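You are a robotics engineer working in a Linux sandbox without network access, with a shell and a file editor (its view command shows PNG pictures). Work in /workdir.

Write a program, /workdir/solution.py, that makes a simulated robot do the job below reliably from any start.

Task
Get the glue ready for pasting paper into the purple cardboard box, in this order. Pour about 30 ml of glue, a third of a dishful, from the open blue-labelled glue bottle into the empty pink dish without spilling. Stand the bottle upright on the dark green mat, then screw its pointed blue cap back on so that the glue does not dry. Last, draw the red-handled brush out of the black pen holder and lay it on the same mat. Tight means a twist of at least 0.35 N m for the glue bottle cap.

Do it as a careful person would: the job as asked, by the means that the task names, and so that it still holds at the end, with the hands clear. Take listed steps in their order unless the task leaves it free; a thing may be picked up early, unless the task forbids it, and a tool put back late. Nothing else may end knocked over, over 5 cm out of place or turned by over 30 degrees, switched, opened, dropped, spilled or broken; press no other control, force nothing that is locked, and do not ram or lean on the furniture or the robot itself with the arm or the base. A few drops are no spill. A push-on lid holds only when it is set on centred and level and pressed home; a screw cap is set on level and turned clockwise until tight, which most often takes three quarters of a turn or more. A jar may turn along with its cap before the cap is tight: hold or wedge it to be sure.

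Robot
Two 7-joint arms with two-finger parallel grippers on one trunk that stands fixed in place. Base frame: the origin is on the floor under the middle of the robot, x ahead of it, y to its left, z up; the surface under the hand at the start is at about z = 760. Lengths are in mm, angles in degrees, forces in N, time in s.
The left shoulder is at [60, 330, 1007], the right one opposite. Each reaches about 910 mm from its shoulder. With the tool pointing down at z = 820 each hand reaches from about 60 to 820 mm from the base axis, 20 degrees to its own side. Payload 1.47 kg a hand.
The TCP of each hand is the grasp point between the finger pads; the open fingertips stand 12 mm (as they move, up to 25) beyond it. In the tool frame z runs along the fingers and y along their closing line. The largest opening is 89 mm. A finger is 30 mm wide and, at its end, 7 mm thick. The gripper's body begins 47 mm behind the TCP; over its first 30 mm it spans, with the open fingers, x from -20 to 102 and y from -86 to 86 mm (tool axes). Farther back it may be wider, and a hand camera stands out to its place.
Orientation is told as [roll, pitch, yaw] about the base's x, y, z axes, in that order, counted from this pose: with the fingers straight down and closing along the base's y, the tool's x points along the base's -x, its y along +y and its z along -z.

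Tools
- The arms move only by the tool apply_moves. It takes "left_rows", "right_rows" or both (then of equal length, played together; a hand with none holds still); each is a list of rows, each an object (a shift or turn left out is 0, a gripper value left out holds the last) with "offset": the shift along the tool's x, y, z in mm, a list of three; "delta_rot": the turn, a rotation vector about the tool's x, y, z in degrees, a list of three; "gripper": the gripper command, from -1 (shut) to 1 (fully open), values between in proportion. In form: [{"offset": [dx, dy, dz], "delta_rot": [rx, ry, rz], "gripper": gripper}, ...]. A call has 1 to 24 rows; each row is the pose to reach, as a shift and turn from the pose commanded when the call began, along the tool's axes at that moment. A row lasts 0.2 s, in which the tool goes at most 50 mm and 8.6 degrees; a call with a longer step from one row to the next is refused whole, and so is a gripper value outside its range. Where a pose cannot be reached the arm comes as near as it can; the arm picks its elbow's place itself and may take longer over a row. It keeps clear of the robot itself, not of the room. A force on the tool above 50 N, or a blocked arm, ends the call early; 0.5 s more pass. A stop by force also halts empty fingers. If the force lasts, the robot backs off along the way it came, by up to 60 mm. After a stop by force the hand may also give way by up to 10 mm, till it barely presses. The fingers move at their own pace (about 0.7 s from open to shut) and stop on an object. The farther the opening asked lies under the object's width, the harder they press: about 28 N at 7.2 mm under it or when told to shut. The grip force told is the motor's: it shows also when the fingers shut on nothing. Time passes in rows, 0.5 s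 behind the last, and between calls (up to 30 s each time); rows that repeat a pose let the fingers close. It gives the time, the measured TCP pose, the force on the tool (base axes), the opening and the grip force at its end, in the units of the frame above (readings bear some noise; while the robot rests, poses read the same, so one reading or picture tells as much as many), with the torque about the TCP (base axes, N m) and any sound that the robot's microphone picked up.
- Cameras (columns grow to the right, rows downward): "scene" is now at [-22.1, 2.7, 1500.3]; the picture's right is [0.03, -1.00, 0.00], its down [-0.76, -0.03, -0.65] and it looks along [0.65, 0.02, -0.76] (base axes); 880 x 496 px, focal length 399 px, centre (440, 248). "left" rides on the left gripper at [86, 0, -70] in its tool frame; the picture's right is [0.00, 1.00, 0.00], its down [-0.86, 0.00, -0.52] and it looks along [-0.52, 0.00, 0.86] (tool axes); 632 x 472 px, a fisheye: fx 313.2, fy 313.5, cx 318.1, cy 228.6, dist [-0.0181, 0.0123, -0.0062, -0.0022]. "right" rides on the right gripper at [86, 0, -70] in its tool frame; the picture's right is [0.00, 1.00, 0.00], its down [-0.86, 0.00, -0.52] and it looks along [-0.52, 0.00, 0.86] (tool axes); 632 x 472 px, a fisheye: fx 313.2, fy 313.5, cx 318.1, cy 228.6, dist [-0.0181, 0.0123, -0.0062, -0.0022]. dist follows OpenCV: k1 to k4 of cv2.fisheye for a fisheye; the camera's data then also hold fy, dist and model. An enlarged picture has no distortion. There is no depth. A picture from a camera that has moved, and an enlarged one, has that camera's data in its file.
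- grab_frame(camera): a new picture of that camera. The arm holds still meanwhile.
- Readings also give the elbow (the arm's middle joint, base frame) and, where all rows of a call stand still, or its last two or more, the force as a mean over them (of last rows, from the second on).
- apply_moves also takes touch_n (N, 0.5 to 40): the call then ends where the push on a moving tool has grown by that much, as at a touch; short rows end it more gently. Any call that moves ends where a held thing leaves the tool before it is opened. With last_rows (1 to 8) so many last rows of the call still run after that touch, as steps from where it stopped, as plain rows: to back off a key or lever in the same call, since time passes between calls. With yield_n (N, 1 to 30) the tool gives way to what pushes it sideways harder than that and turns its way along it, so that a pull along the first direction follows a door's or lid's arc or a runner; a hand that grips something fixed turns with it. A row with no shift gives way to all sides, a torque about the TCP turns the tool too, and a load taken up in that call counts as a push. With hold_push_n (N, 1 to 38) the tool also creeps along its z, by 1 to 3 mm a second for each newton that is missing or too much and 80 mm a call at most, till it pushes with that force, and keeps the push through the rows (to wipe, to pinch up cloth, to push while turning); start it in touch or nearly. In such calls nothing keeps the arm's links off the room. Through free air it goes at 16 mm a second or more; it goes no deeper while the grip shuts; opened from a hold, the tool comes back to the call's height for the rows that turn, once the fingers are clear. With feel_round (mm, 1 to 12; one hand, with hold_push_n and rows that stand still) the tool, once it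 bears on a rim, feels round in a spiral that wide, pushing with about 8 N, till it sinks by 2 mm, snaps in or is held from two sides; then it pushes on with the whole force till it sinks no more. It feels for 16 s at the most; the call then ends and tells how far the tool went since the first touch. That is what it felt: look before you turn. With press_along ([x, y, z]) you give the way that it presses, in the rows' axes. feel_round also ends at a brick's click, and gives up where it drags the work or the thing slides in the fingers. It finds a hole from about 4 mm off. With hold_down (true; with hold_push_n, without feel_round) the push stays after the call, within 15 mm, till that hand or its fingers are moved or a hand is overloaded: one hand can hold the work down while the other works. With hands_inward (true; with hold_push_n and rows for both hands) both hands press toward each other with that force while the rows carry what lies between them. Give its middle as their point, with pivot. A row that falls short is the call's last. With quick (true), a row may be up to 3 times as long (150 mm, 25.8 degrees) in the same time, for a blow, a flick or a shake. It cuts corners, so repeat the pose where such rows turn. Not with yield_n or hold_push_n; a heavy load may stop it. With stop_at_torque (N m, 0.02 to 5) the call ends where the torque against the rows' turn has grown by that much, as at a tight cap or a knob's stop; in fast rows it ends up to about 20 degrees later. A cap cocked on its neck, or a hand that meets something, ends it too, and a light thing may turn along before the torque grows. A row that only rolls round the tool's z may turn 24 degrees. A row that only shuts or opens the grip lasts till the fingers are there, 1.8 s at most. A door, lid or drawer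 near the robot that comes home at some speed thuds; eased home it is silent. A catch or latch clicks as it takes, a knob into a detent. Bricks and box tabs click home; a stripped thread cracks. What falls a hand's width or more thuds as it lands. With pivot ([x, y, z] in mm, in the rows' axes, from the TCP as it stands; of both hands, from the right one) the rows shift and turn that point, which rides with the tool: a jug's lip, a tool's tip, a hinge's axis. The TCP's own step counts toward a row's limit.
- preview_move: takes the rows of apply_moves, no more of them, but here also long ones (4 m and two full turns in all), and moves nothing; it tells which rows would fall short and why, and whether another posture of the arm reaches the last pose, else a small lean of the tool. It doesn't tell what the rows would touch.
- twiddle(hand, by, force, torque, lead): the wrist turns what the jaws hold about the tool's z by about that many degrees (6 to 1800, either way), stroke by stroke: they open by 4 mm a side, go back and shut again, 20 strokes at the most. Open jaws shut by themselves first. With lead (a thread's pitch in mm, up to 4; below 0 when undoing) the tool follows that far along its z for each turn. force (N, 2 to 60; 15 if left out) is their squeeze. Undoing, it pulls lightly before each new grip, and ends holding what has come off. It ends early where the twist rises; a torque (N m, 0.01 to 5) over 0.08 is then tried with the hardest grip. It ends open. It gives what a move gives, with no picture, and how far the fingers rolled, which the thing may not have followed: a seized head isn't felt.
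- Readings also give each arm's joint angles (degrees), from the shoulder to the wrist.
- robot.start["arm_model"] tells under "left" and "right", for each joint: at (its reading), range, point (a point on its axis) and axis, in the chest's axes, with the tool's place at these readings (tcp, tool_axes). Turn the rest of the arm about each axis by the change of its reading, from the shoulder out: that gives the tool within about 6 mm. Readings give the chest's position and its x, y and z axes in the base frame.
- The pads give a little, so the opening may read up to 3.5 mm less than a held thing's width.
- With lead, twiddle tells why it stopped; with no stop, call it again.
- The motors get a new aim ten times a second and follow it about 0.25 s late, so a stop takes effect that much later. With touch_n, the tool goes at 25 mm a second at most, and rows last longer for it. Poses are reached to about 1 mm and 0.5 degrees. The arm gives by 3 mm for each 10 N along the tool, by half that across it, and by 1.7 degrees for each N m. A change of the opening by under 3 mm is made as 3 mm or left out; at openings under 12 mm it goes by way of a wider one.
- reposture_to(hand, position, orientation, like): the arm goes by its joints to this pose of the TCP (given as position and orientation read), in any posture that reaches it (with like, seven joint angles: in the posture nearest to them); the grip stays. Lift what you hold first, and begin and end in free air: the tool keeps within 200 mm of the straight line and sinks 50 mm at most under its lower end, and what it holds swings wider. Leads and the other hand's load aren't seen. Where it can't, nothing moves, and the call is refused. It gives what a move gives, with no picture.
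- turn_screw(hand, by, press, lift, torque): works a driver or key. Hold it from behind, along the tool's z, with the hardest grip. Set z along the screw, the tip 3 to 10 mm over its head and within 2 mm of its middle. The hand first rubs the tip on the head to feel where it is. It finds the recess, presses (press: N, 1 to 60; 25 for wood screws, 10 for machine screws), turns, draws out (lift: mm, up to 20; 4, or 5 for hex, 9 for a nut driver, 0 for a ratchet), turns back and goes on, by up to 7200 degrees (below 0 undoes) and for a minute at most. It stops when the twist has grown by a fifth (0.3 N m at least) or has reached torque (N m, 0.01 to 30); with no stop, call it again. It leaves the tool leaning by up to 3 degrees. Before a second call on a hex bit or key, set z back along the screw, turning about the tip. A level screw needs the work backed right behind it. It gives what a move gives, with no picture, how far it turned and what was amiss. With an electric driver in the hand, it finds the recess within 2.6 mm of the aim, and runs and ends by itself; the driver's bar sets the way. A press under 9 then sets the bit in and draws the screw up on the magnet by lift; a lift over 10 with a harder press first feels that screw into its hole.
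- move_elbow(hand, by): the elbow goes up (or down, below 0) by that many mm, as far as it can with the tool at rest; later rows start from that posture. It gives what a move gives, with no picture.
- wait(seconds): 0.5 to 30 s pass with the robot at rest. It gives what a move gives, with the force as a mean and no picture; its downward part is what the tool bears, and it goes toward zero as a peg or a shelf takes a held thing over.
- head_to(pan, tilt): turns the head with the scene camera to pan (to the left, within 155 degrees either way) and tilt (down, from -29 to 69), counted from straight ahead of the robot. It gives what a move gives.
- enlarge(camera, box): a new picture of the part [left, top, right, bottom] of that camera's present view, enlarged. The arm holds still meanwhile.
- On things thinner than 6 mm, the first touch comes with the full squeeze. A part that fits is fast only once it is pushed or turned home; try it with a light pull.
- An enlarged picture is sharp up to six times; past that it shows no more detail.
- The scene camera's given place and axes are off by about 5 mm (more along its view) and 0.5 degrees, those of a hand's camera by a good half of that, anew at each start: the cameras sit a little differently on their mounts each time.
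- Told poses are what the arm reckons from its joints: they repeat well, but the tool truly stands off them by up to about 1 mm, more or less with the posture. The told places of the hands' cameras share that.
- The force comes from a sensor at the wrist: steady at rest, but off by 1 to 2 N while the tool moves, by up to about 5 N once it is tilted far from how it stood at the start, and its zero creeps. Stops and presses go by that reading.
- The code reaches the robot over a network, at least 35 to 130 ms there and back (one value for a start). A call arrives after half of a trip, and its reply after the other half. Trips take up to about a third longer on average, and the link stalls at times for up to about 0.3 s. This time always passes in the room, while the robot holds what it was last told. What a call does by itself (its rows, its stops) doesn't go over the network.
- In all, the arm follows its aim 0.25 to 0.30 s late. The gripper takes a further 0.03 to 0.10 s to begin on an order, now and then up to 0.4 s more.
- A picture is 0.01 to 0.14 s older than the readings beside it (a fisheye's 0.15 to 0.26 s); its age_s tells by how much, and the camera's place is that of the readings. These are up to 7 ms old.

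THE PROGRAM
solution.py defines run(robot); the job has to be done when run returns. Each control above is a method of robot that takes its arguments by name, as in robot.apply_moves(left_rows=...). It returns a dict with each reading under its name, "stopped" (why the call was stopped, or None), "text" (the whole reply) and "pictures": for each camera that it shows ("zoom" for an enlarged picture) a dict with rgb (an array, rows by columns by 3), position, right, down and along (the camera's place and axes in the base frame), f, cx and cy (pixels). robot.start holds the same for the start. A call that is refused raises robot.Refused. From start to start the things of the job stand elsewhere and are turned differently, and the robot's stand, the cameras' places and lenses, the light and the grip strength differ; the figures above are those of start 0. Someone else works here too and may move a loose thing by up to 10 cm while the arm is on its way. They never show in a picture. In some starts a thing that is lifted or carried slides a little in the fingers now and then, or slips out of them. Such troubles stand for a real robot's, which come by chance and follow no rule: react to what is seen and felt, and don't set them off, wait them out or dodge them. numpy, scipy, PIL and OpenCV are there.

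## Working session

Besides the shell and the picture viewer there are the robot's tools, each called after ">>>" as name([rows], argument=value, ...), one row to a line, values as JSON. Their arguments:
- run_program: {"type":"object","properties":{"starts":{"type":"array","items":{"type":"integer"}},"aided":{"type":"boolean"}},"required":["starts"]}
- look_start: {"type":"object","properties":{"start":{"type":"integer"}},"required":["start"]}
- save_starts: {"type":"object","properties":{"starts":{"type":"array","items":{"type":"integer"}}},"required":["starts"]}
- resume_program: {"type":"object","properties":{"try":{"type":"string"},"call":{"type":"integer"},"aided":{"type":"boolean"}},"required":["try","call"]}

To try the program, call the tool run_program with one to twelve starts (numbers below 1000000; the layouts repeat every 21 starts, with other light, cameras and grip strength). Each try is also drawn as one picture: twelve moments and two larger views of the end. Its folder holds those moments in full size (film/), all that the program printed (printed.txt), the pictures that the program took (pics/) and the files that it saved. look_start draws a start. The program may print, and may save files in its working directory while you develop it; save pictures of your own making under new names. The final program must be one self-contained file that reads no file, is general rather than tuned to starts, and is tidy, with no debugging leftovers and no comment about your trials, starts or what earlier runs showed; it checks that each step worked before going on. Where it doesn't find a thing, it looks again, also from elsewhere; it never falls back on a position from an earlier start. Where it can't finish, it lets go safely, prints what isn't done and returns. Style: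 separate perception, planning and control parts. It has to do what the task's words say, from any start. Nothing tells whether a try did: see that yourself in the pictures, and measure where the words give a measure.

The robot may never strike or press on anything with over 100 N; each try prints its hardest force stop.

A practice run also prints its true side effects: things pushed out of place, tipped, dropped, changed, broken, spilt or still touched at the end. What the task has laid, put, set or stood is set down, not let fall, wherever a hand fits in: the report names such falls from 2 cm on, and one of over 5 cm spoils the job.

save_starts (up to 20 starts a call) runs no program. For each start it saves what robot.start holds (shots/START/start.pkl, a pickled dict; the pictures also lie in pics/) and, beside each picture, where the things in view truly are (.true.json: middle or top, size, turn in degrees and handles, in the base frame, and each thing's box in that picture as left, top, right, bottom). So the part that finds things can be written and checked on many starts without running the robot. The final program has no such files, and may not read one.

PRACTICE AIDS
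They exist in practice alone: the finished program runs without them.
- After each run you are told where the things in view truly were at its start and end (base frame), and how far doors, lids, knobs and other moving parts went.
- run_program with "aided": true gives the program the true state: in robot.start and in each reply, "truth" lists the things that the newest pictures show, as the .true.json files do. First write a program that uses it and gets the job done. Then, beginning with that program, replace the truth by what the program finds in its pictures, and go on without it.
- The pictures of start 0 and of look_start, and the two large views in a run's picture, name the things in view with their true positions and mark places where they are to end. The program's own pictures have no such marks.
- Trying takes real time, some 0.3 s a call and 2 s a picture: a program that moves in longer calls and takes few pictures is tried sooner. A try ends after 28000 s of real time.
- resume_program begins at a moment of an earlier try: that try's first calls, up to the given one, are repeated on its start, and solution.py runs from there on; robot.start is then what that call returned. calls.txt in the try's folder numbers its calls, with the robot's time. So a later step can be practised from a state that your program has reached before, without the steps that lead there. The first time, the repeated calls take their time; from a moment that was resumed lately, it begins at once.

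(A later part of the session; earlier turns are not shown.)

```bash
cd /workdir && cat parts/4_control.py | head -330
```

```text
# ========================================================================= control

Pace = namedtuple('Pace', 'step angle')    # of one row
BRISK, CAREFUL, FEELING = Pace(40, 8), Pace(22, 5), Pace(1.5, 1)
ROWS_PER_CALL = 20
ROUNDS = 14
PARKING_POSTURE = (52, -63, -38, 120, -36, 113, -163)
LOOKOUT_POSTURE = (62, -27, -24, 120, -11, 85, -138)
TIGHT = 0.35    # N m
STEPS = ('pour the glue', 'stand the bottle on the mat', 'screw the cap on', 'lay the brush on the mat')


class Rig:
    """The robot and its latest readings."""

    def __init__(self, robot):
        self.robot = robot
        self.readings = dict(robot.start)

    def call(self, control, **arguments):
        try:
            reply = getattr(self.robot, control)(**arguments)
        except self.robot.Refused as refusal:
            raise Trouble(f'{control} was refused: {refusal}') from None
        self.readings.update(reply)
        return reply


class Camera:
    def __init__(self, rig, name):
        self.rig, self.name = rig, name
        self.gains = colour_gains(rig.robot.start['pictures'][name])
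        self.offset = np.zeros(3)
        self.latest = None

    def view(self):
        self.rig.call('wait', seconds=0.5)
        picture = self.rig.call('grab_frame', camera=self.name)['pictures'][self.name]
        self.latest = View(picture, self.gains, self.offset)
        return self.latest

    def correct(self, error):
        """Allow from now on for the latest view having shown things too near by error."""
        self.offset = self.offset + self.latest.axes @ error

    def closer(self, view, point, radius):
        """The surroundings of a point in the present view, enlarged if they are small in it."""
        if radius * view.scale(point) > view.size[1] / 3:
            return view
        reply = self.rig.call('enlarge', camera=self.name, box=view.box_round(point, radius))
        close = View(reply['pictures']['zoom'], self.gains)
        close.origin = view.origin
        return close

    def find(self, view, shape, scene, near=None):
        """The pose of a thing on the table in the present view, or None."""
        feet = [pose[:3, 3] for pose, score in candidates(view, shape) if score > shape.least_score / 3]
        for foot in [foot for foot in feet if near is None or apart(foot, near) < 150][:3]:
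            close = self.closer(view, foot + shape.middle * Z, 1.8 * shape.size)
            pose, score = fit_resting(close, shape, scene.grounded(foot))
            if score > shape.least_score:
                return pose
        return None

    def find_top(self, view, shape, foot, span):
        """The bottle's foot as told from the shape on its top in the present view, or None."""
        close = self.closer(view, foot + shape.middle * Z, 45)
        pose, score = fit_standing(close, shape, foot, 3, span)
        return pose[:3, 3] if score > shape.least_score else None


class Hand:
    """One arm with its gripper and its camera."""

    def __init__(self, rig, name):
        self.rig, self.name = rig, name
        self.side = 1 if name == 'left' else -1
        chest = shift(rig.readings['chest position'])
        chest[:3, :3] = np.array(rig.readings['chest axes']).T
        self.arm = Arm(rig.readings['arm_model'][name], chest)
        self.camera = Camera(rig, name)

    def reading(self, name):
        return np.array(self.rig.readings[f'{self.name}_{name}'], float)

    @property
    def pose(self):
        return pose_from_reading(self.reading('position'), self.reading('orientation'))

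    @property
    def posture(self):
        return self.reading('joint angles')

    @property
    def opening(self):
        return float(self.reading('opening'))

    def body(self):
        return self.arm.body(self.posture, self.opening)

    def ways(self):
        return Ways(self.arm, [self.posture], [self.pose])

    def rest(self, seconds):
        self.rig.call('wait', seconds=seconds)

    def twist(self):
        """The torque on the resting hand about the upright."""
        self.rest(0.5)
        return self.reading('wrist_torque')[2]

    def play(self, rows, **options):
        return self.rig.call('apply_moves', **{f'{self.name}_rows': rows}, **options)['stopped']

    def move(self, corners, pace=BRISK, **stop):
        """Go through the poses; true if the touch or twist named in stop ended the move."""
        poses = subdivide(self.pose, corners, *pace)
        for first in range(0, len(poses), ROWS_PER_CALL):
            part = poses[first:first + ROWS_PER_CALL]
            steps = np.linalg.inv(self.pose) @ part
            stopped = self.play([{'offset': step[:3, 3].tolist(), 'delta_rot': turn_between(np.eye(4), step).tolist()}
                                 for step in steps], **stop)
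            if stopped and stop and 'asked' in stopped:
                return True
            if stopped:
                raise Trouble(stopped)
            if np.linalg.norm((self.pose - part[-1])[:3, 3]) > 10:
                raise Trouble(f'the {self.name} hand fell short of its goal')
        return False

    def settle(self, pose):
        """Go to a pose, and make up for what a long move leaves over."""
        self.move([pose], CAREFUL)
        if np.linalg.norm((self.pose - pose)[:3, 3]) > 0.5:
            self.move([pose], CAREFUL)

    def feel_down(self, depth, force=3):
        """Sink until something is touched; false if nothing was within the depth."""
        return self.move([raised(self.pose, -depth)], FEELING, touch_n=force)

    def leap(self, pose, posture):
        reply = self.rig.call('reposture_to', hand=self.name, position=pose[:3, 3].tolist(),
                              orientation=orientation_reading(pose), like=[float(angle) for angle in posture])
        if reply['stopped']:
            raise Trouble(reply['stopped'])

    def open_to(self, opening):
        self.play([{'gripper': min(1.0, opening / 44.4 - 1)}])

    def shut_on(self, name, width):
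        self.play([{'gripper': -1.0}])
        if abs(self.opening - width) > 4:
            raise Trouble(f'the fingers missed the {name}')

    def park(self):
        parking = aim((300, 480 * self.side, 1120), 0, 0)
        if apart(self.pose[:3, 3], parking[:3, 3]) > 20:
            self.leap(parking, PARKING_POSTURE)

    def let_go(self):
        """Set down whatever is still between the pads, and draw the hand back."""
        if self.reading('finger_force') > 5 and self.opening > 2:
            self.feel_down(self.pose[2, 3] - TABLE)
        self.open_to(self.opening + 25)
        if self.pose[2, 3] < TABLE + 300:
            back = self.pose @ shift(-80 * Z)
            self.move([back, shift([-40, 0, max(0, TABLE + 270 - back[2, 3])]) @ back], CAREFUL)


class Load:
    """A thing between a hand's pads; a marker on it tells the hand's camera how far it slides."""

    def __init__(self, hand, name, marker, hold):
        self.hand, self.name, self.marker, self.hold = hand, name, marker, hold
        self.width = hand.opening
        self.seen = hold
        self.seen = self._see(0)

    def in_hand(self):
        return abs(self.hand.opening - self.width) < 3

    def _see(self, doubt):
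        camera, tool = self.hand.camera, self.hand.pose
        view = camera.closer(camera.view(), place(tool @ self.seen, self.marker.middle * Z), 1.4 * self.marker.size)
        seen, score = fit_held(view, self.marker, tool, self.seen)
        if score < self.marker.least_score * 0.7 or not self.in_hand():
            raise Trouble(f'the {self.name} has slipped')
        return seen if score > likeness(view, self.marker, tool @ self.seen) + doubt else self.seen

    def check(self):
        """The thing's present pose in the tool's frame."""
        seen = self._see(0.18)
        self.hold, self.seen = seen @ np.linalg.inv(self.seen) @ self.hold, seen
        return self.hold


def required(plan, purpose):
    if plan is None:
        raise Trouble(f'no clear way to {purpose}')
    return plan


class Job:
    """The steps of the job; each can be begun anew from a fresh look at the table."""

    def __init__(self, robot):
        self.rig = Rig(robot)
        self.head = Camera(self.rig, 'scene')
        self.hands = [Hand(self.rig, 'left'), Hand(self.rig, 'right')]
        self.scene = Scene()
        self.poured = 0.0
        self.tilt = None        # of the last portion
        self.cap_spot = None    # where the cap last stood
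        self.tight = False
        self.brush_laid = False

    def work(self):
        """Do the first step that is seen to be open, until none is; gives the steps that are left."""
        actions, done = (self.handle_bottle, self.handle_bottle, self.screw_cap, self.lay_brush), 0
        for _ in range(ROUNDS):
            try:
                done = self.steps_done()
                if done == len(STEPS):
                    break
                actions[done]()
            except Trouble as trouble:
                print(f'Trouble: {trouble}')
                self.clear_hands()
        return STEPS[done:]

    def steps_done(self):
        """How many steps hold, from the first on, by a fresh look at the table."""
        if self.poured < ENOUGH:
            self.survey(BOTTLE, DISH)
            return 0
        self.survey(BOTTLE, CAP)
        if not self.scene.bottle_in_place():
            return 1
        self.tight = self.tight and self.scene.bottle_top is CAP_ON
        if not self.tight:
            return 2
        self.spot_brush()
        return 4 if self.brush_laid and self.scene.brush_in_place() else 3

    def other(self, hand):
        return self.hands[hand is self.hands[0]]

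    def choose(self, purpose, planner, *variants):
        """The hand that has the best plan, and that plan; each variant is the planner's further arguments."""
        plans = [(hand, planner(hand.arm, hand.posture, self.scene, *variant, self.other(hand).body()))
                 for hand in self.hands for variant in variants or [()]]
        return required(max((pair for pair in plans if pair[1]), key=lambda pair: pair[1].merit, default=None), purpose)

    def clear_hands(self):
        for hand in sorted(self.hands, key=lambda hand: -hand.pose[2, 3]):
            for action in (hand.let_go, hand.park):
                try:
                    action()
                except Trouble as trouble:
                    print(f'Trouble while letting go: {trouble}')

    # ---------------------------------------------------------------- looking round

    def lookouts(self):
        """Cameras that have been brought to one place after another from which the table shows."""
        for hand in self.hands:
            hand.park()
        for pan, tilt in ((0, 52), (25, 58), (-25, 58)):
            self.rig.call('head_to', pan=pan, tilt=tilt)
            yield self.head
        for hand in self.hands:
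            hand.leap(aim((400, 150 * hand.side, 1090), 0, 0), LOOKOUT_POSTURE)
            try:
                yield hand.camera
            finally:
                hand.park()

    def survey(self, *needed):
        """Find the mat and the things on the table anew, from more places while one is missing."""
        scene = self.scene = Scene()
        with closing(self.lookouts()) as cameras:
            for camera in cameras:
                view = camera.view()
                if scene.mat is None:
                    scene.mat = find_mat(view)
                    if scene.mat is None:
                        continue
                    scene.box_front = find_box_front(view)
                    scene.bystanders = find_bystanders(view, scene.mat)
                if all([shape.name in scene.feet or self.locate(camera, view, shape) for shape in (BOTTLE, DISH, CAP)]):
                    return
        missing = ['mat'] if scene.mat is None else [shape.name for shape in needed if shape.name not in scene.feet]
        if missing:
            raise Trouble('cannot find the ' + ' and the '.join(missing))

    def locate(self, camera, view, shape):
        """Note where a thing is; false if the view does not show it."""
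        scene = self.scene
        if shape is CAP and self.cap_spot is not None and BOTTLE.name in scene.feet:
            if camera.find_top(view, CAP_ON, scene.feet[BOTTLE.name], 4) is not None:
                scene.feet[CAP.name], scene.bottle_top = scene.feet[BOTTLE.name], CAP_ON
                return True
        pose = camera.find(view, shape, scene)
        if pose is not None:
            scene.note(shape, pose)
        return pose is not None

    def spot_brush(self):
        with closing(self.lookouts()) as cameras:
            for camera in cameras:
                view = camera.closer(camera.view(), place(self.scene.mat, (80, -60, 0)), 320)
                self.scene.brush = find_brush(view, self.scene.mat)
                if self.scene.brush is not None:
                    return
        raise Trouble('cannot find the brush')

    def confirm(self, hand, shape, leeway=35):
        """Find a thing with the hand's camera; it must be near where it was last seen."""
        expected, view = self.scene.feet[shape.name], hand.camera.view()
        pose = hand.camera.find(view, shape, self.scene, expected)
        if pose is None or apart(pose[:3, 3], expected) > leeway:
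            raise Trouble(f'the {shape.name} is no longer where it was seen')
        self.scene.note(shape, pose)
        return view, self.scene.feet[shape.name]

    # ------------------------------------------------------------------- the bottle

    def handle_bottle(self):
```

```bash
cd /workdir && cat parts/4_control.py | tail -n +331; cat dev/faults.py; cat dev/tail.py
```

```text
        """Take the bottle, pour what is still wanting, and stand it on the mat."""
        to_pour = self.poured < ENOUGH
        hand, plan = self.choose('handle the bottle', plan_bottle, (to_pour,))
        bottle, weight = self.take_bottle(hand, plan)
        try:
            if to_pour:
                self.pour(hand, bottle, weight)
        finally:
            if bottle.in_hand():
                self.stand_bottle(hand, bottle)

    def take_bottle(self, hand, plan):
        """Take the bottle from the side and lift it; gives it as a load, and its weight."""
        heading = plan.choices[0]
        hand.open_to(89)
        hand.leap(bottle_approach(self.scene.feet[BOTTLE.name], heading)[0], plan.first)
        _, foot = self.confirm(hand, BOTTLE)
        hand.move([bottle_approach(foot, heading)[1]])
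        self.confirm(hand, BOTTLE, 14)
        hand.move([bottle_grip(foot, heading)], CAREFUL)
        hand.rest(2)
        unloaded = hand.reading('ft_force')[2]
        hand.shut_on(BOTTLE.name, 2 * BOTTLE_RADIUS - 1)
        bottle = Load(hand, BOTTLE.name, self.scene.bottle_top, gripped(hand.pose, shift(foot) @ turn(Z, heading)))
        hand.move([raised(hand.pose, CARRY_HEIGHT)], CAREFUL)
        hand.rest(2)
        weight = unloaded - hand.reading('ft_force')[2]
        if (hand.pose @ bottle.check())[2, 3] < foot[2] + CARRY_HEIGHT - 15:
            raise Trouble('the bottle has slid down in the fingers')
        return bottle, weight

    def pour(self, hand, bottle, weight):
        """Bring the bottle over the dish and pour; if the dish has been moved, go after it."""
        for _ in range(3):
            hold, dish, others = bottle.check(), self.scene.feet[DISH.name], self.other(hand).body()
            ways = add_landing(add_pour(hand.ways(), self.scene, hold, others), self.scene, hold, others)
            style = required(ways.best(), 'pour').choices[0]
            hand.move([upright_over(dish, style, hold), looking_over(dish, style, hold)], CAREFUL)
            try:
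                if self.pour_portions(hand, bottle, weight, style):
                    return
            finally:
                if bottle.in_hand():
                    hand.move([looking_over(dish, style, bottle.hold), upright_over(dish, style, bottle.hold)], CAREFUL)
        raise Trouble('the dish does not stay in one place')

    def pour_portions(self, hand, bottle, weight, style):
        """Pour in portions, with a look into the dish before each; false if the dish is not as planned."""
        planned = self.scene.feet[DISH.name]
        for _ in range(12):
            hold = bottle.check()
            view, dish = self.confirm(hand, DISH, 150)
            if apart(dish, planned) > 35:
                return False
            self.poured = glue_in_dish(hand.camera.closer(view, dish + DISH_HEIGHT * Z, 60), dish)
            if self.poured >= ENOUGH:
                return True
            self.tilt = first_tilt(weight) if self.tilt is None else next_tilt(self.tilt, self.poured)
            way = tipping(dish, style, self.tilt, hold)
            hand.move(way, CAREFUL)
            hand.rest(5)
            hand.move(way[-2::-1], CAREFUL)
            hand.rest(3)    # for the thread of glue to break
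            hand.move([looking_over(dish, style, hold)], CAREFUL)
            hand.rest(4)    # for the pool to level
        raise Trouble('too little glue comes out')

    def stand_bottle(self, hand, bottle):
        """Set the bottle on the mat, and learn from its known place how far off the head's camera sees."""
        hold = bottle.check()
        ways = add_landing(hand.ways(), self.scene, hold, self.other(hand).body())
        heading = required(ways.best(), 'the mat').choices[0]
        hand.move(bottle_landing(place(self.scene.mat, BOTTLE_SPOT), heading, hold)[:1], CAREFUL)
        spot = place(self.scene.mat, find_mat_corner(hand.camera.view(), self.scene.mat) + BOTTLE_SPOT)
        hand.move(bottle_landing(spot, heading, hold)[1:2], CAREFUL)
        hand.move([raised(bottle_landing(spot, heading, bottle.check())[2], 12)], CAREFUL)
        if not hand.feel_down(24):
            raise Trouble('the bottle did not meet the mat')
        hand.open_to(89)
        hand.move(backing_off(hand.pose), CAREFUL)
        self.survey(BOTTLE)
        if apart(self.scene.feet[BOTTLE.name], spot) < 45:
            self.head.correct((spot - self.scene.feet[BOTTLE.name]) * [1, 1, 0])

    # ---------------------------------------------------------------------- the cap

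    def screw_cap(self):
        if self.scene.fallen_cap is not None:
            self.stand_cap()
            return
        hand, heading = self.return_to_cap() if self.scene.bottle_top is CAP_ON else self.put_cap_on()
        self.tighten(hand, heading)
        hand.move([raised(hand.pose, 75)], CAREFUL)
        self.release_bottle(self.other(hand))
        hand.move([shift([-120, 0, 40]) @ hand.pose])

    def stand_cap(self):
        """Stand the cap up where it last stood."""
        spot = self.scene.feet[CAP.name] if self.cap_spot is None else self.cap_spot
        hand, plan = self.choose('stand the cap up', plan_standing_cap, (spot,))
        pickup, spin = plan.choices
        hand.open_to(50)
        hand.leap(raised(fallen_cap_grip(self.scene, pickup), 150), plan.first)
        for height in (70, 0):
            self.confirm(hand, CAP)
            if self.scene.fallen_cap is None:
                return
            hand.settle(raised(fallen_cap_grip(self.scene, pickup), height))
        hand.shut_on(CAP.name, 2 * CAP_RADIUS - 1)
        hand.move(standing_up(self.scene, pickup, spot, spin), CAREFUL)
        hand.let_go()

    def put_cap_on(self):
        """Fetch the cap and start it on the steadied bottle; gives the hand and its heading there."""
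        hand, plan = self.choose('handle the cap', plan_cap)
        heading, bottle = plan.choices[1], self.scene.feet[BOTTLE.name]
        cap = self.take_cap(hand, plan)
        way = [raised(hand.pose, 10), *carrying(hand.pose, bottle), *neck_approach(bottle, heading, cap.hold)]
        hand.move(way, CAREFUL)
        try:
            self.steady_bottle(hand, heading)
            if not any(self.seat_cap(hand, cap, heading) for _ in range(3)):
                raise Trouble('the cap does not go on the neck')
        except Trouble:
            if cap.in_hand():
                self.release_bottle(self.other(hand))
                hand.move([raised(hand.pose, 20), *way[::-1]], CAREFUL)
            raise
        return hand, heading

    def return_to_cap(self):
        """Go to a cap that is on the bottle but not yet tight; gives the hand and its heading there."""
        hand, plan = self.choose('reach the cap', plan_tightening)
        (first_heading, heading), foot = plan.choices, self.scene.feet[BOTTLE.name]
        hand.open_to(50)
        hand.leap(neck_approach(foot, first_heading)[0], plan.first)
        hand.move(neck_approach(foot, heading), CAREFUL)
        self.steady_bottle(hand, heading)
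        foot = self.find_neck(hand)
        hand.move([over_mouth(foot, heading, 40)], CAREFUL)
        hand.settle(over_mouth(foot, heading, -11))
        return hand, heading

    def take_cap(self, hand, plan):
        """Take the cap, learning from several looks at it where the hand's camera truly sits."""
        heading, feet = plan.choices[0], self.scene.feet
        hand.open_to(60)
        hand.leap(raised(cap_grip(feet[CAP.name], heading), 200), plan.first)
        _, foot = self.confirm(hand, CAP)
        sightings = []
        for pose in cap_looks(foot, heading):
            hand.move([pose])
            view, foot = self.confirm(hand, CAP, 15)
            sightings.append((view, foot + CAP.middle * Z))
        middle, hand.camera.offset = calibration(*zip(*sightings))
        feet[CAP.name] = middle - CAP.middle * Z
        hand.move([raised(cap_grip(feet[CAP.name], heading), 55)])
        _, self.cap_spot = self.confirm(hand, CAP, 8)
        hand.move([raised(cap_grip(self.cap_spot, heading), 15)], CAREFUL)
        hand.settle(cap_grip(self.cap_spot, heading))
        hand.shut_on(CAP.name, 2 * CAP_RADIUS - 1)
        return Load(hand, CAP.name, CAP, gripped(hand.pose, shift(self.cap_spot) @ turn(Z, heading)))

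    def find_neck(self, hand):
        """Where the bottle stands, told from its top under the hand."""
        scene = self.scene
        foot = hand.camera.find_top(hand.camera.view(), scene.bottle_top, scene.feet[BOTTLE.name], 9)
        if foot is None:
            raise Trouble('the bottle is no longer where it was seen')
        scene.feet[BOTTLE.name] = foot
        return foot

    def steady_bottle(self, hand, heading):
        """Have the free hand hold the bottle while the other screws."""
        helper, foot = self.other(hand), self.find_neck(hand)
        turning = screwing_body(hand.arm, hand.posture, foot, heading)
        plan = required(plan_steadying(helper.arm, helper.posture, self.scene, hand.body(), turning), 'hold the bottle')
        helper.open_to(76)
        helper.leap(steadying(foot, plan.choices[0])[0], plan.first)
        helper.move([steadying(foot, plan.choices[0])[1]], CAREFUL)
        foot = self.find_neck(hand)
        helper.settle(steadying(foot, plan.choices[0])[2])
        helper.shut_on(BOTTLE.name, 2 * BOTTLE_RADIUS - 1)

    def release_bottle(self, helper):
        if apart(helper.pose[:3, 3], self.scene.feet[BOTTLE.name]) < 150:
            helper.open_to(76)
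            helper.move(stepping_back(helper.pose), CAREFUL)
        helper.park()

    def seat_cap(self, hand, cap, heading):
        """Set the cap level on the neck and give it a first stroke; if it sticks, lift it off again."""
        hand.settle(over_mouth(self.find_neck(hand), heading + STROKE / 2, 45, cap.check()))
        foot, hold = self.find_neck(hand), cap.check()
        hand.move([over_mouth(foot, heading + STROKE / 2, 12, hold)], CAREFUL)
        hand.settle(over_mouth(foot, heading + STROKE / 2, 6, hold))

        def depth():
            return foot[2] + BOTTLE_HEIGHT - (hand.pose @ hold)[2, 3]

        hand.feel_down(24)
        if depth() < 7:
            hand.play([{}] * 3, hold_push_n=8, feel_round=4, press_along=(-hand.pose[2, :3]).tolist())
        seated = hand.pose
        if 7 <= depth() < 16:
            axis = self.scene.feet[BOTTLE.name] = self.scene.grounded((seated @ hold)[:3, 3])
            if not hand.move(screwing(seated, axis, STROKE), CAREFUL, stop_at_torque=TIGHT):
                return True
        hand.move([seated, raised(seated, 60)], CAREFUL)
        return False

    def tighten(self, hand, heading):
        """Turn the cap clockwise, stroke by stroke, until it bears more than the tight twist."""
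        axis = self.scene.feet[BOTTLE.name]
        hand.open_to(2 * CAP_RADIUS + 10)
        for _ in range(14):
            back = (heading + STROKE / 2 - azimuth(hand.pose[:3, 2]) + 180) % 360 - 180
            hand.move([turn_about(axis, Z, angle) @ hand.pose for angle in np.linspace(0, back, 9)[1:]])
            hand.shut_on(CAP.name, 2 * CAP_RADIUS - 1)
            slack, twist = hand.twist(), 0.0
            if hand.move(screwing(hand.pose, axis, STROKE), CAREFUL, stop_at_torque=TIGHT):
                for _ in range(12):
                    hand.move(screwing(hand.pose, axis, 2.5))
                    twist = max(twist, hand.twist() - slack)
                    if twist > TIGHT + 0.15:
                        break
            hand.open_to(2 * CAP_RADIUS + 10)
            self.tight = twist > TIGHT + 0.06
            if self.tight:
                return
        raise Trouble('the cap does not get tight')

    # -------------------------------------------------------------------- the brush

    def lay_brush(self):
        hand, plan = self.choose('handle the brush', plan_brush, (0,), (180,))
        style, heading = plan.choices
        rod = self.scene.brush
        hand.open_to(40)
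        hand.leap(brush_approach(rod, style)[0], plan.first)
        for nearness in (0, 1):
            rod = self.measure_brush(hand, rod, brush_approach(rod, style)[nearness])
        hand.move(brush_approach(rod, style)[1:], CAREFUL)
        if lies_flat(rod):
            hand.feel_down(25)
            hand.move([raised(hand.pose, 1.5)])
        hand.shut_on('brush', 9)
        way = brush_landing(place(self.scene.mat, BRUSH_SPOT), heading, np.linalg.inv(hand.pose) @ brush_pose(rod))
        for corners in (drawing_out(rod, hand.pose), way[:3]):
            hand.move(corners, CAREFUL)
            if hand.opening < 4:
                raise Trouble('the brush has slipped')
        if not hand.feel_down(30):
            raise Trouble('the brush did not meet the mat')
        self.brush_laid = hand.opening > 4
        hand.open_to(28)
        hand.move([raised(hand.pose, 70), way[0]], CAREFUL)

    def measure_brush(self, hand, rod, pose):
        """The brush's handle as seen from both sides of a pose."""
        strokes = []
        for side in (-28, 28):
            hand.move([pose @ shift(side * Y)])
            strokes.append(stroke_near(hand.camera.view(), rod))
        if None not in strokes:
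            seen = rod_from_strokes(strokes, rod)
            if np.linalg.norm(seen.end - rod.end) < 60 and angle_between(seen.direction, rod.direction) < 30:
                return seen
        raise Trouble('the brush is no longer where it was seen')


def run(robot):
    left = Job(robot).work()
    print('Not done: ' + '; '.join(left) if left else 'All steps are done.')

_KEYS={54:(360.4, -154.6, 1101.6),55:(413.1, -207.1, 1075.8),56:(410.6, -212.7, 1097.8),57:(427.8, -176.4, 1053.7),58:(353.3, -169.0, 1110.7),59:(340.7, -193.0, 1143.2),
60:(380.8, -262.7, 1058.7),61:(393.2, -244.4, 1052.7),62:(415.5, -202.0, 1091.3),63:(419.6, -195.1, 1040.3),64:(366.2, -138.7, 1102.8),65:(382.8, -259.7, 1065.8)}
_FAULTS={54:['spot','tighten'],55:['steady',('brush',3)],56:['fake dish','fake glue bottle','fake cap'],57:[('cap',5),('brush',5)],58:[('cap',11),('brush',7)],59:[('cap',17)],
60:[('cap',2),('brush',11)],61:[('cap',8),('brush',15)],62:[('cap',14),('brush',20)],63:[('glue bottle',7)],64:['seat',('glue bottle',12)],65:[('cap',21)]}
_F=[];_HELD=[None,0]
def _once(k):
    if k in _F: _F.remove(k);print('FAULT',k);return True
_shut=Hand.shut_on
def _sh(s,n,w): _shut(s,n,w);_HELD[:]=[n,0]
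Hand.shut_on=_sh
_play=Hand.play
def _pl(s,rows,**o):
    if 'offset' in rows[0] and not o:
        for f in _F:
            if f[0]==_HELD[0] and _HELD[1]+len(rows)>f[1]:
                i=max(0,f[1]-_HELD[1]-2);_once(f);rows=[dict(r) for r in rows[:i+3]];rows[i]['gripper']=(s.opening+9)/44.4-1
                _play(s,rows);_play(s,[{'gripper':-1.0}]);return 'the held thing left the tool'
        _HELD[1]+=len(rows)
    elif 'gripper' in rows[0]: _HELD[0]=None
    return _play(s,rows,**o)
Hand.play=_pl
_loc=Job.locate
def _lo(s,c,v,shape):
    r=_loc(s,c,v,shape)
    if r and (shape is not CAP or s.poured>=ENOUGH and s.head.offset.any()) and _once('fake '+shape.name): s.scene.feet[shape.name]=s.scene.feet[shape.name]+[50,70,0]
    return r
Job.locate=_lo
_fmc=find_mat_corner
def find_mat_corner(v,m): return _fmc(v,m)+(np.array([10,-50,0]) if _once('spot') else 0)
_st=Job.steady_bottle
def _s(s,*a):
    _st(s,*a)
    if _once('steady'): raise Trouble('test')
Job.steady_bottle=_s
_ti=Job.tighten
def _t(s,*a):
    if _once('tighten'): raise Trouble('test')
    _ti(s,*a)
Job.tighten=_t
_fn=Job.find_neck
_NK=[0]
def _f(s,h):
    r=_fn(s,h);_NK[0]+=1
    return r+[5,-4,0] if _NK[0]==4 and _once('seat') else r
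Job.find_neck=_f
_run2=run
def run(robot):
    p=np.array(robot.start['right_position']);_F[:]=_FAULTS[min(_KEYS,key=lambda k:np.linalg.norm(p-_KEYS[k]))];_run2(robot)


# ---- dev logging
import pickle, time as _time, traceback
np.set_printoptions(precision=1, suppress=True, linewidth=220)
_LOG = []
_TR = {}
_KEY = {'glue bottle': 'B', 'mixing dish': 'D', 'glue bottle cap': 'C', 'glue brush': 'R'}
_OUT = []
def _say(*a): _OUT.append(' '.join(map(str, (f'[{len(_LOG)}]',) + a)))
_print = print
def print(*a): _say('>>>', *a); _print(f'[{len(_LOG)}]', *a)
class _Proxy:
    def __init__(s, r): s._r = r; s.start = r.start; s.Refused = r.Refused; s._note(r.start)
    def _note(s, r):
        for t in r.get('truth') or []:
            if t['name'] in _KEY: _TR[_KEY[t['name']]] = t
    def __getattr__(s, n):
        def f(**k):
            r = getattr(s._r, n)(**k); s._note(r)
            _LOG.append((n, k, {a: b for a, b in r.items() if a != 'pictures'}))
            if r.get('stopped') and 'asked' not in r['stopped']: _say('STOP', r['stopped'][:150])
            for line in r.get('text', '').split('\n'):
                if any(w in line for w in ('sound', 'hear', 'microphone', 'felt', 'first touch')): _say('TEXT', line[:200])
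            return r
        return f
def _tru(k):
    t = _TR.get(k); return t and (t['centre'], t['tilt'])
def _wrap(owner, name, show):
    g = globals(); f = getattr(owner, name) if owner else g[name]
    def w(*a, **k):
        t = _time.time(); r = f(*a, **k); m = show(r, *a)
        if m is not None: _say(name, m, '(%.0fs)' % (_time.time() - t) if _time.time() - t > 20 else '')
        return r
    setattr(owner, name, w) if owner else g.__setitem__(name, w)
_K2 = {'glue bottle': 'B', 'dish': 'D', 'cap': 'C'}
def _hold(h): return f'{h[:3,3]} lean {np.degrees(np.arctan2(h[0,2],-h[2,2])):.1f}'
def _p(r): return None if r is None else r[:3,3]
_wrap(Camera, 'find', lambda r, c, v, sh, *a: f'{c.name} {sh.name} {_p(r)} {"" if r is None or r[2,2]>.9 else "FALLEN az %.0f"%azimuth(r[:3,2])} true {_tru(_K2[sh.name])}')
_wrap(Camera, 'correct', lambda r, c, e: f'{e}')
_wrap(Job, 'choose', lambda r, j, why, *a: f'{why}: {r[0].name} merit {r[1].merit:.2f} {r[1].choices} {r[1].first.round()}')
_wrap(None, 'required', lambda r, p, why: f'{why}: merit {r.merit:.2f} {r.choices} {r.first.round()}' if isinstance(r, Plan) else None)
_wrap(Job, 'steps_done', lambda r, j: f'{r} t={j.rig.readings["clock"]}')
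_wrap(None, 'fit_held', lambda r, v, sh, *a: f'{sh.name} {_hold(r.pose)} score {r.score:.2f}')
_wrap(None, 'glue_in_dish', lambda r, v, d: f'{r:.1f} share {glue_share(v, d):.3f}')
_wrap(None, 'find_mat_corner', lambda r, v, m: f'{r} mat {m[:2,3]}')
_wrap(None, 'calibration', lambda r, v, p: f'{r} from {p}')
_wrap(None, 'rod_from_strokes', lambda r, *a: f'{r.end} {r.direction*100} {r.length:.0f} true {_tru("R")}')
_wrap(None, 'find_brush', lambda r, *a: f'{r and (r.end, r.direction*100, round(r.length))} true {_tru("R")}')
_wrap(Job, 'take_bottle', lambda r, *a: f'weight {r[1]:.2f}')
_wrap(Job, 'find_neck', lambda r, *a: f'{r} true {_tru("B")}')
_wrap(Job, 'seat_cap', lambda r, j, h, *a: f'{r} {h.reading("wrist_torque")[2]:.2f}')
_wrap(None, 'first_tilt', lambda r, w: f'-> {r:.1f}')
_wrap(None, 'next_tilt', lambda r, t, p: f'-> {r:.1f}')
_wrap(Hand, 'feel_down', lambda r, h, *a: f'{r} {h.pose[:3,3]} F {h.reading("ft_force")}')
_wrap(Hand, 'shut_on', lambda r, h, n, w: f'{n} {h.opening} {h.pose[:3,3]} F {h.reading("ft_force")} {_tru("C") if n=="cap" else ""}')
_wrap(Job, 'tighten', lambda r, j, h, *a: f'{[x[2][h.name+"_wrist_torque"][2] for x in _LOG[-16:] if x[0]=="wait"]} {_tru("C")}')
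_run = run
def run(robot):
    try:
        _run(_Proxy(robot))
    except Exception:
        print(traceback.format_exc())
    pickle.dump(_LOG, open('log.pkl', 'wb'))
    open('dev.txt', 'w').write('\n'.join(_OUT) + '\n')
```

```bash
cd /workdir && for s in 57 65; do echo == $s; grep -n "FAULT" runs/024_start$s/dev.txt; awk '/FAULT/{f=1} f' runs/024_start$s/dev.txt | head -32 | cut -c1-200; done; python3 dev/level.py 024
```

```text
== 57
54:[129] >>> FAULT ('cap', 5)
[129] >>> FAULT ('cap', 5)
[131] >>> Trouble: the held thing left the tool
[139] find scene glue bottle [662.3  82.8 765. ]  true ([662.0, 82.0, 839.0], 0) 
[140] find scene dish [353.9 276.3 760. ]  true ([358.0, 275.0, 777.0], 0) 
[142] find scene cap [ 353.2 -235.3  760. ]  true ([347.0, -242.0, 771.0], 115) 
[142] steps_done 2 t=231.9 
[142] choose handle the cap: left merit 0.58 (-30, -12) [68. 22. -4. 89. -9. 58. 39.] 
[147] find left cap [ 355.7 -225.7  779.5] FALLEN az -118 true ([347.0, -242.0, 771.0], 115) 
[151] find left cap None  true ([347.0, -242.0, 771.0], 115) 
[151] >>> Trouble: the cap is no longer where it was seen
[159] find scene glue bottle [662.6  83.  765. ]  true ([662.0, 82.0, 839.0], 0) 
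[160] find scene dish [353.6 276.1 760. ]  true ([358.0, 275.0, 777.0], 0) 
[162] find scene cap [ 353.  -235.3  760. ]  true ([347.0, -242.0, 771.0], 115) 
[162] steps_done 2 t=263.0 
[162] choose handle the cap: left merit 0.58 (-30, -12) [68. 22. -4. 89. -9. 58. 39.] 
[167] find left cap [ 355.4 -225.2  779.5] FALLEN az -117 true ([347.0, -242.0, 771.0], 115) 
[171] find left cap None  true ([347.0, -242.0, 771.0], 115) 
[171] >>> Trouble: the cap is no longer where it was seen
[179] find scene glue bottle [662.3  82.9 765. ]  true ([662.0, 82.0, 839.0], 0) 
[180] find scene dish [353.6 276.2 760. ]  true ([358.0, 275.0, 777.0], 0) 
[182] find scene cap [ 353.1 -235.3  760. ]  true ([347.0, -242.0, 771.0], 115) 
[182] steps_done 2 t=294.6 
[182] choose handle the cap: left merit 0.58 (-30, -12) [68. 22. -4. 89. -9. 58. 39.] 
[187] find left cap [ 355.3 -225.4  779.5] FALLEN az -117 true ([347.0, -242.0, 771.0], 115) 
[191] find left cap [ 355.5 -224.7  779.5] FALLEN az -117 true ([347.0, -242.0, 771.0], 115) 
[195] find left cap [ 355.3 -225.   779.5] FALLEN az -119 true ([347.0, -242.0, 771.0], 115) 
[195] calibration (array([ 355.1, -224.9,  774. ]), array([-2.1,  0. ,  0. ])) from (array([ 355.5, -224.7,  774. ]), array([ 355.3, -225. ,  774. ])) 
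[199] find left cap [ 348.9 -231.2  760. ]  true ([347.0, -242.0, 771.0], 115) 
[199] >>> Trouble: the cap is no longer where it was seen
[207] find scene glue bottle [663.   82.8 765. ]  true ([662.0, 82.0, 839.0], 0) 
[208] find scene dish [354. 276. 760.]  true ([358.0, 275.0, 777.0], 0) 
[210] find scene cap [ 352.9 -235.2  760. ]  true ([347.0, -242.0, 771.0], 115) 
== 65
54:[129] >>> FAULT ('cap', 21)
[129] >>> FAULT ('cap', 21)
[131] >>> Trouble: the held thing left the tool
[139] find scene glue bottle [670.4  36.5 765. ]  true ([670.0, 38.0, 839.0], 0) 
[140] find scene dish [235.4 108.4 760. ]  true ([240.0, 110.0, 777.0], 0) 
[142] find scene cap [581.8  -5.5 760. ]  true ([581.0, -4.0, 782.0], 5) 
[142] steps_done 2 t=222.2 
[142] >>> Trouble: no clear way to handle the cap
[148] find scene glue bottle [670.2  36.3 765. ]  true ([670.0, 38.0, 839.0], 0) 
[149] find scene dish [235.6 108.4 760. ]  true ([240.0, 110.0, 777.0], 0) 
[151] find scene cap [581.8  -5.5 760. ]  true ([581.0, -4.0, 782.0], 5) 
[151] steps_done 2 t=230.3 
[151] >>> Trouble: no clear way to handle the cap
[157] find scene glue bottle [670.9  36.4 765. ]  true ([670.0, 38.0, 839.0], 0) 
[158] find scene dish [235.6 108.3 760. ]  true ([240.0, 110.0, 777.0], 0) 
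[160] find scene cap [581.8  -5.5 760. ]  true ([581.0, -4.0, 782.0], 5) 
[160] steps_done 2 t=238.5 
[160] >>> Trouble: no clear way to handle the cap
[166] find scene glue bottle [670.5  36.4 765. ]  true ([670.0, 38.0, 839.0], 0) 
[167] find scene dish [235.4 108.5 760. ]  true ([240.0, 110.0, 777.0], 0) 
[169] find scene cap [581.8  -5.5 760. ]  true ([581.0, -4.0, 782.0], 5) 
[169] steps_done 2 t=246.6 
[169] >>> Trouble: no clear way to handle the cap
[175] find scene glue bottle [671.   36.5 765. ]  true ([670.0, 38.0, 839.0], 0) 
[176] find scene dish [235.6 108.4 760. ]  true ([240.0, 110.0, 777.0], 0) 
[178] find scene cap [581.8  -5.5 760. ]  true ([581.0, -4.0, 782.0], 5) 
[178] steps_done 2 t=254.2 
[178] >>> Trouble: no clear way to handle the cap
[184] find scene glue bottle [670.6  36.4 765. ]  true ([670.0, 38.0, 839.0], 0) 
[185] find scene dish [235.6 108.3 760. ]  true ([240.0, 110.0, 777.0], 0) 
[187] find scene cap [581.8  -5.5 760. ]  true ([581.0, -4.0, 782.0], 5) 
[187] steps_done 2 t=262.3 
[187] >>> Trouble: no clear way to handle the cap
024_start54 est 32.7 share 0.568 | rim 40.0 r 30.8 z 6.2 (0.24) | rim 40.0 r 33.0 z 16.3 (0.09) | rim 39.9 r 33.1 z 16.2 (0.07)
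024_start55 est 27.1 share 0.545 | rim 40.2 r 30.9 z 6.2 (0.18) | rim 40.2 r 32.9 z 14.7 (0.10) | rim 40.2 r 32.9 z 14.7 (0.14)
024_start56 est 32.9 share 0.569 | rim 40.2 r 30.8 z 6.2 (0.21) | rim 40.2 r 29.7 z 6.8 (0.71) | rim 40.2 r 33.1 z 16.5 (0.10)
024_start57 est 32.8 share 0.568 | rim 40.4 r 30.8 z 6.2 (0.35) | rim 40.4 r 33.2 z 16.4 (0.19) | rim 40.4 r 33.2 z 16.5 (0.17)
024_start58 est 34.8 share 0.576 | rim 39.8 r 30.3 z 6.8 (0.39) | rim 39.9 r 32.9 z 16.9 (0.20) | rim 39.9 r 32.9 z 17.0 (0.19)
024_start59 est 30.6 share 0.559 | rim 39.6 r 30.3 z 6.6 (0.36) | rim 39.6 r 32.5 z 15.9 (0.12) | rim 39.7 r 32.5 z 15.9 (0.14)
024_start60 est 33.2 share 0.570 | rim 39.8 r 30.3 z 6.9 (0.37) | rim 39.8 r 32.8 z 17.0 (0.15) | rim 39.8 r 32.9 z 17.1 (0.13)
024_start61 est 29.5 share 0.555 | rim 39.8 r 30.7 z 5.8 (0.14) | rim 39.8 r 32.9 z 15.0 (0.10) | rim 39.8 r 32.8 z 15.4 (0.15)
024_start62 est 29.6 share 0.555 | rim 40.0 r 30.8 z 6.3 (0.13) | rim 39.9 r 32.7 z 14.8 (0.10) | rim 39.9 r 32.7 z 14.7 (0.10)
024_start63 est 31.3 share 0.562 | rim 39.9 r 30.8 z 5.9 (0.14) | rim 39.9 r 29.8 z 6.3 (0.30) | rim 39.9 r 32.9 z 16.0 (0.07)Traceback (most recent call last):
  File "/workdir/dev/level.py", line 32, in <module>
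    o=d[5:]+f' est {g[-1][0]} share {g[-1][1]}'
                    ~^^^^
IndexError: list index out of range
```

```bash
cd /workdir && for s in 64; do echo == $s; awk '/FAULT/{f=1} f' runs/024_start$s/dev.txt | head -28 | cut -c1-200; done; echo == 58; awk '/FAULT \(.brush/{f=1} f' runs/024_start58/dev.txt | head -18 | cut -c1-200; grep -n "cap" runs/024_start57/dev.txt | head -3; cat dev/pic.py
```

```text
== 64
[27] >>> FAULT ('glue bottle', 12)
[31] fit_held neck ring [-74.   -2.2  40.1] lean 63.6 score 0.36 
[31] required the mat: merit 0.29 (60,) [ 74.  36.  -6.  93. -33. 103. 144.] 
[34] find_mat_corner [13.2 -6.   0. ] mat [607.3 -28.2] 
[37] fit_held neck ring [-85.4  -0.9  38.5] lean 67.6 score 0.46 
[39] feel_down True [672.7 130.6 866.1] F [0.1 0.5 0.5] 
[46] find scene glue bottle [691.2 158.8 765. ]  true ([701.0, 160.0, 839.0], 0) 
[47] find scene dish [356.3  11.1 760. ]  true ([366.0, 11.0, 777.0], 0) 
[48] find scene cap [ 371.6 -129.3  760. ]  true ([380.0, -130.0, 781.0], 0) 
[48] correct [-21.4 -23.1   0. ] 
[48] >>> Trouble: the held thing left the tool
[54] find scene glue bottle [669.5 135.6 765. ]  true ([701.0, 160.0, 839.0], 0) 
[55] find scene dish [335.1 -11.9 760. ]  true ([366.0, 11.0, 777.0], 0) 
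[56] find scene cap [ 350.2 -152.3  760. ]  true ([380.0, -130.0, 781.0], 0) 
[56] steps_done 0 t=86.2 
[56] choose handle the bottle: left merit 0.44 (60, (20, 1), 60) [ 58.  45. -16.  66. -50.  93. 113.] 
[61] find left glue bottle [705.2 161.7 765. ]  true ([701.0, 160.0, 839.0], 0) 
[61] >>> Trouble: the glue bottle is no longer where it was seen
[69] find scene glue bottle [670.  135.7 765. ]  true ([701.0, 160.0, 839.0], 0) 
[70] find scene dish [335. -12. 760.]  true ([366.0, 11.0, 777.0], 0) 
[71] find scene cap [ 350.2 -152.3  760. ]  true ([380.0, -130.0, 781.0], 0) 
[71] steps_done 0 t=123.9 
[71] choose handle the bottle: left merit 0.44 (60, (20, 1), 60) [ 58.  45. -16.  66. -50.  93. 113.] 
[76] find left glue bottle [705.3 161.7 765. ]  true ([701.0, 160.0, 839.0], 0) 
[76] >>> Trouble: the glue bottle is no longer where it was seen
[84] find scene glue bottle [670.1 135.7 765. ]  true ([701.0, 160.0, 839.0], 0) 
[85] find scene dish [335.1 -11.9 760. ]  true ([366.0, 11.0, 777.0], 0) 
[86] find scene cap [ 350.3 -152.4  760. ]  true ([380.0, -130.0, 781.0], 0) 
== 58
[265] >>> FAULT ('brush', 7)
[267] >>> Trouble: the held thing left the tool
[275] find scene glue bottle [717.8 137.8 765. ]  true ([717.0, 135.0, 839.0], 0) 
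[276] find scene dish [367.4 146.8 760. ]  true ([370.0, 146.0, 777.0], 0) 
[281] find_brush (array([ 887.4, -247. ,  937. ]), array([ -8.4,  33.9, -93.7]), 112) true ([861.0, -214.0, 860.0], 16) 
[281] steps_done 3 t=406.6 
[281] choose handle the brush: right merit 0.33 ((50, 180), 35) [  28.   25.  -21.   94.  -27.   17. -114.] 
[289] rod_from_strokes [ 850.1 -241.1  957.4] [  5.2  28.3 -95.8] 132 true ([861.0, -214.0, 860.0], 16) 
[293] >>> Trouble: the right hand fell short of its goal
[296] >>> Trouble while letting go: the right hand fell short of its goal
[301] find scene glue bottle [717.9 137.8 765. ]  true ([717.0, 135.0, 839.0], 0) 
[302] find scene dish [367.7 146.7 760. ]  true ([370.0, 146.0, 777.0], 0) 
[307] find_brush (array([ 887.4, -247.1,  937. ]), array([ -8.3,  34. , -93.7]), 112) true ([861.0, -214.0, 860.0], 16) 
[307] steps_done 3 t=435.1 
[307] choose handle the brush: right merit 0.33 ((50, 180), 35) [  25.   25.  -18.   93.  -30.   18. -112.] 
[315] rod_from_strokes [ 849.8 -241.   957.6] [  5.3  28.2 -95.8] 132 true ([861.0, -214.0, 860.0], 16) 
[319] >>> Trouble: the right hand fell short of its goal
[322] >>> Trouble while letting go: the right hand fell short of its goal
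3:[8] find scene cap [ 377.6 -169.6  760. ]  true ([380.0, -180.0, 781.0], 0) 
40:[99] find scene cap [ 377.8 -169.6  760. ]  true ([380.0, -180.0, 781.0], 0) 
44:[105] find scene cap [ 377.  -180.7  760. ]  true ([380.0, -180.0, 781.0], 0) 
import glob,sys
def near(run,n):
    c=[l.split() for l in open(f'/workdir/runs/{run}/calls.txt')];k=sum(x[-1] in('grab_frame','enlarge') for x in c[:n]);P=[p for p in sorted(glob.glob(f'runs/{run}/pics/*.png'),key=lambda p:int(p.split('/')[-1].split('_')[0])) if '/000_' not in p];return P[k-1]
if __name__=='__main__':
    for a in sys.argv[1:]:
        r,ns=a.split(':')
        for n in ns.split(','): print(near(r,int(n)))
```

```bash
cd /workdir && grep -h -E "find_mat_corner|\] correct" runs/02[0-4]_*/dev.txt | sed -E 's/^\[[0-9]+\] //; s/mat \[.*//' | paste - - 2>/dev/null | head -60
```

```text
find_mat_corner [15.4  5.9  0. ] 	correct [ 3.9 14.9 -0. ] 
find_mat_corner [ 2.3 -8.4  0. ] 	correct [-1.4 -3.6 -0. ] 
find_mat_corner [ -1.  -10.5   0. ] 	find_mat_corner [ 0.4 -5.3  0. ] 
correct [ 2.1 -4.4  0. ] 	find_mat_corner [ -1.7 -19.3   0. ] 
correct [ -0.5 -10.9   0. ] 	find_mat_corner [-5.1  5.1  0. ] 
correct [-7.4 10.5  0. ] 	find_mat_corner [-3.2  9.5  0. ] 
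correct [-5.4 13.2  0. ] 	find_mat_corner [  1.5 -20.8   0. ] 
correct [ -0.  -12.4   0. ] 	find_mat_corner [3.9 2.5 0. ] 
correct [0.  5.7 0. ] 	find_mat_corner [-2.3 -5.5  0. ] 
correct [-4.6 -4.3  0. ] 	find_mat_corner [-0.8 -0.1  0. ] 
correct [ 4.5 -8.1 -0. ] 	find_mat_corner [13.2 -6.   0. ] 
correct [-21.4 -23.1   0. ] 	find_mat_corner [-3.4  4.   0. ] 
correct [-9.9  5.9  0. ] 	
```

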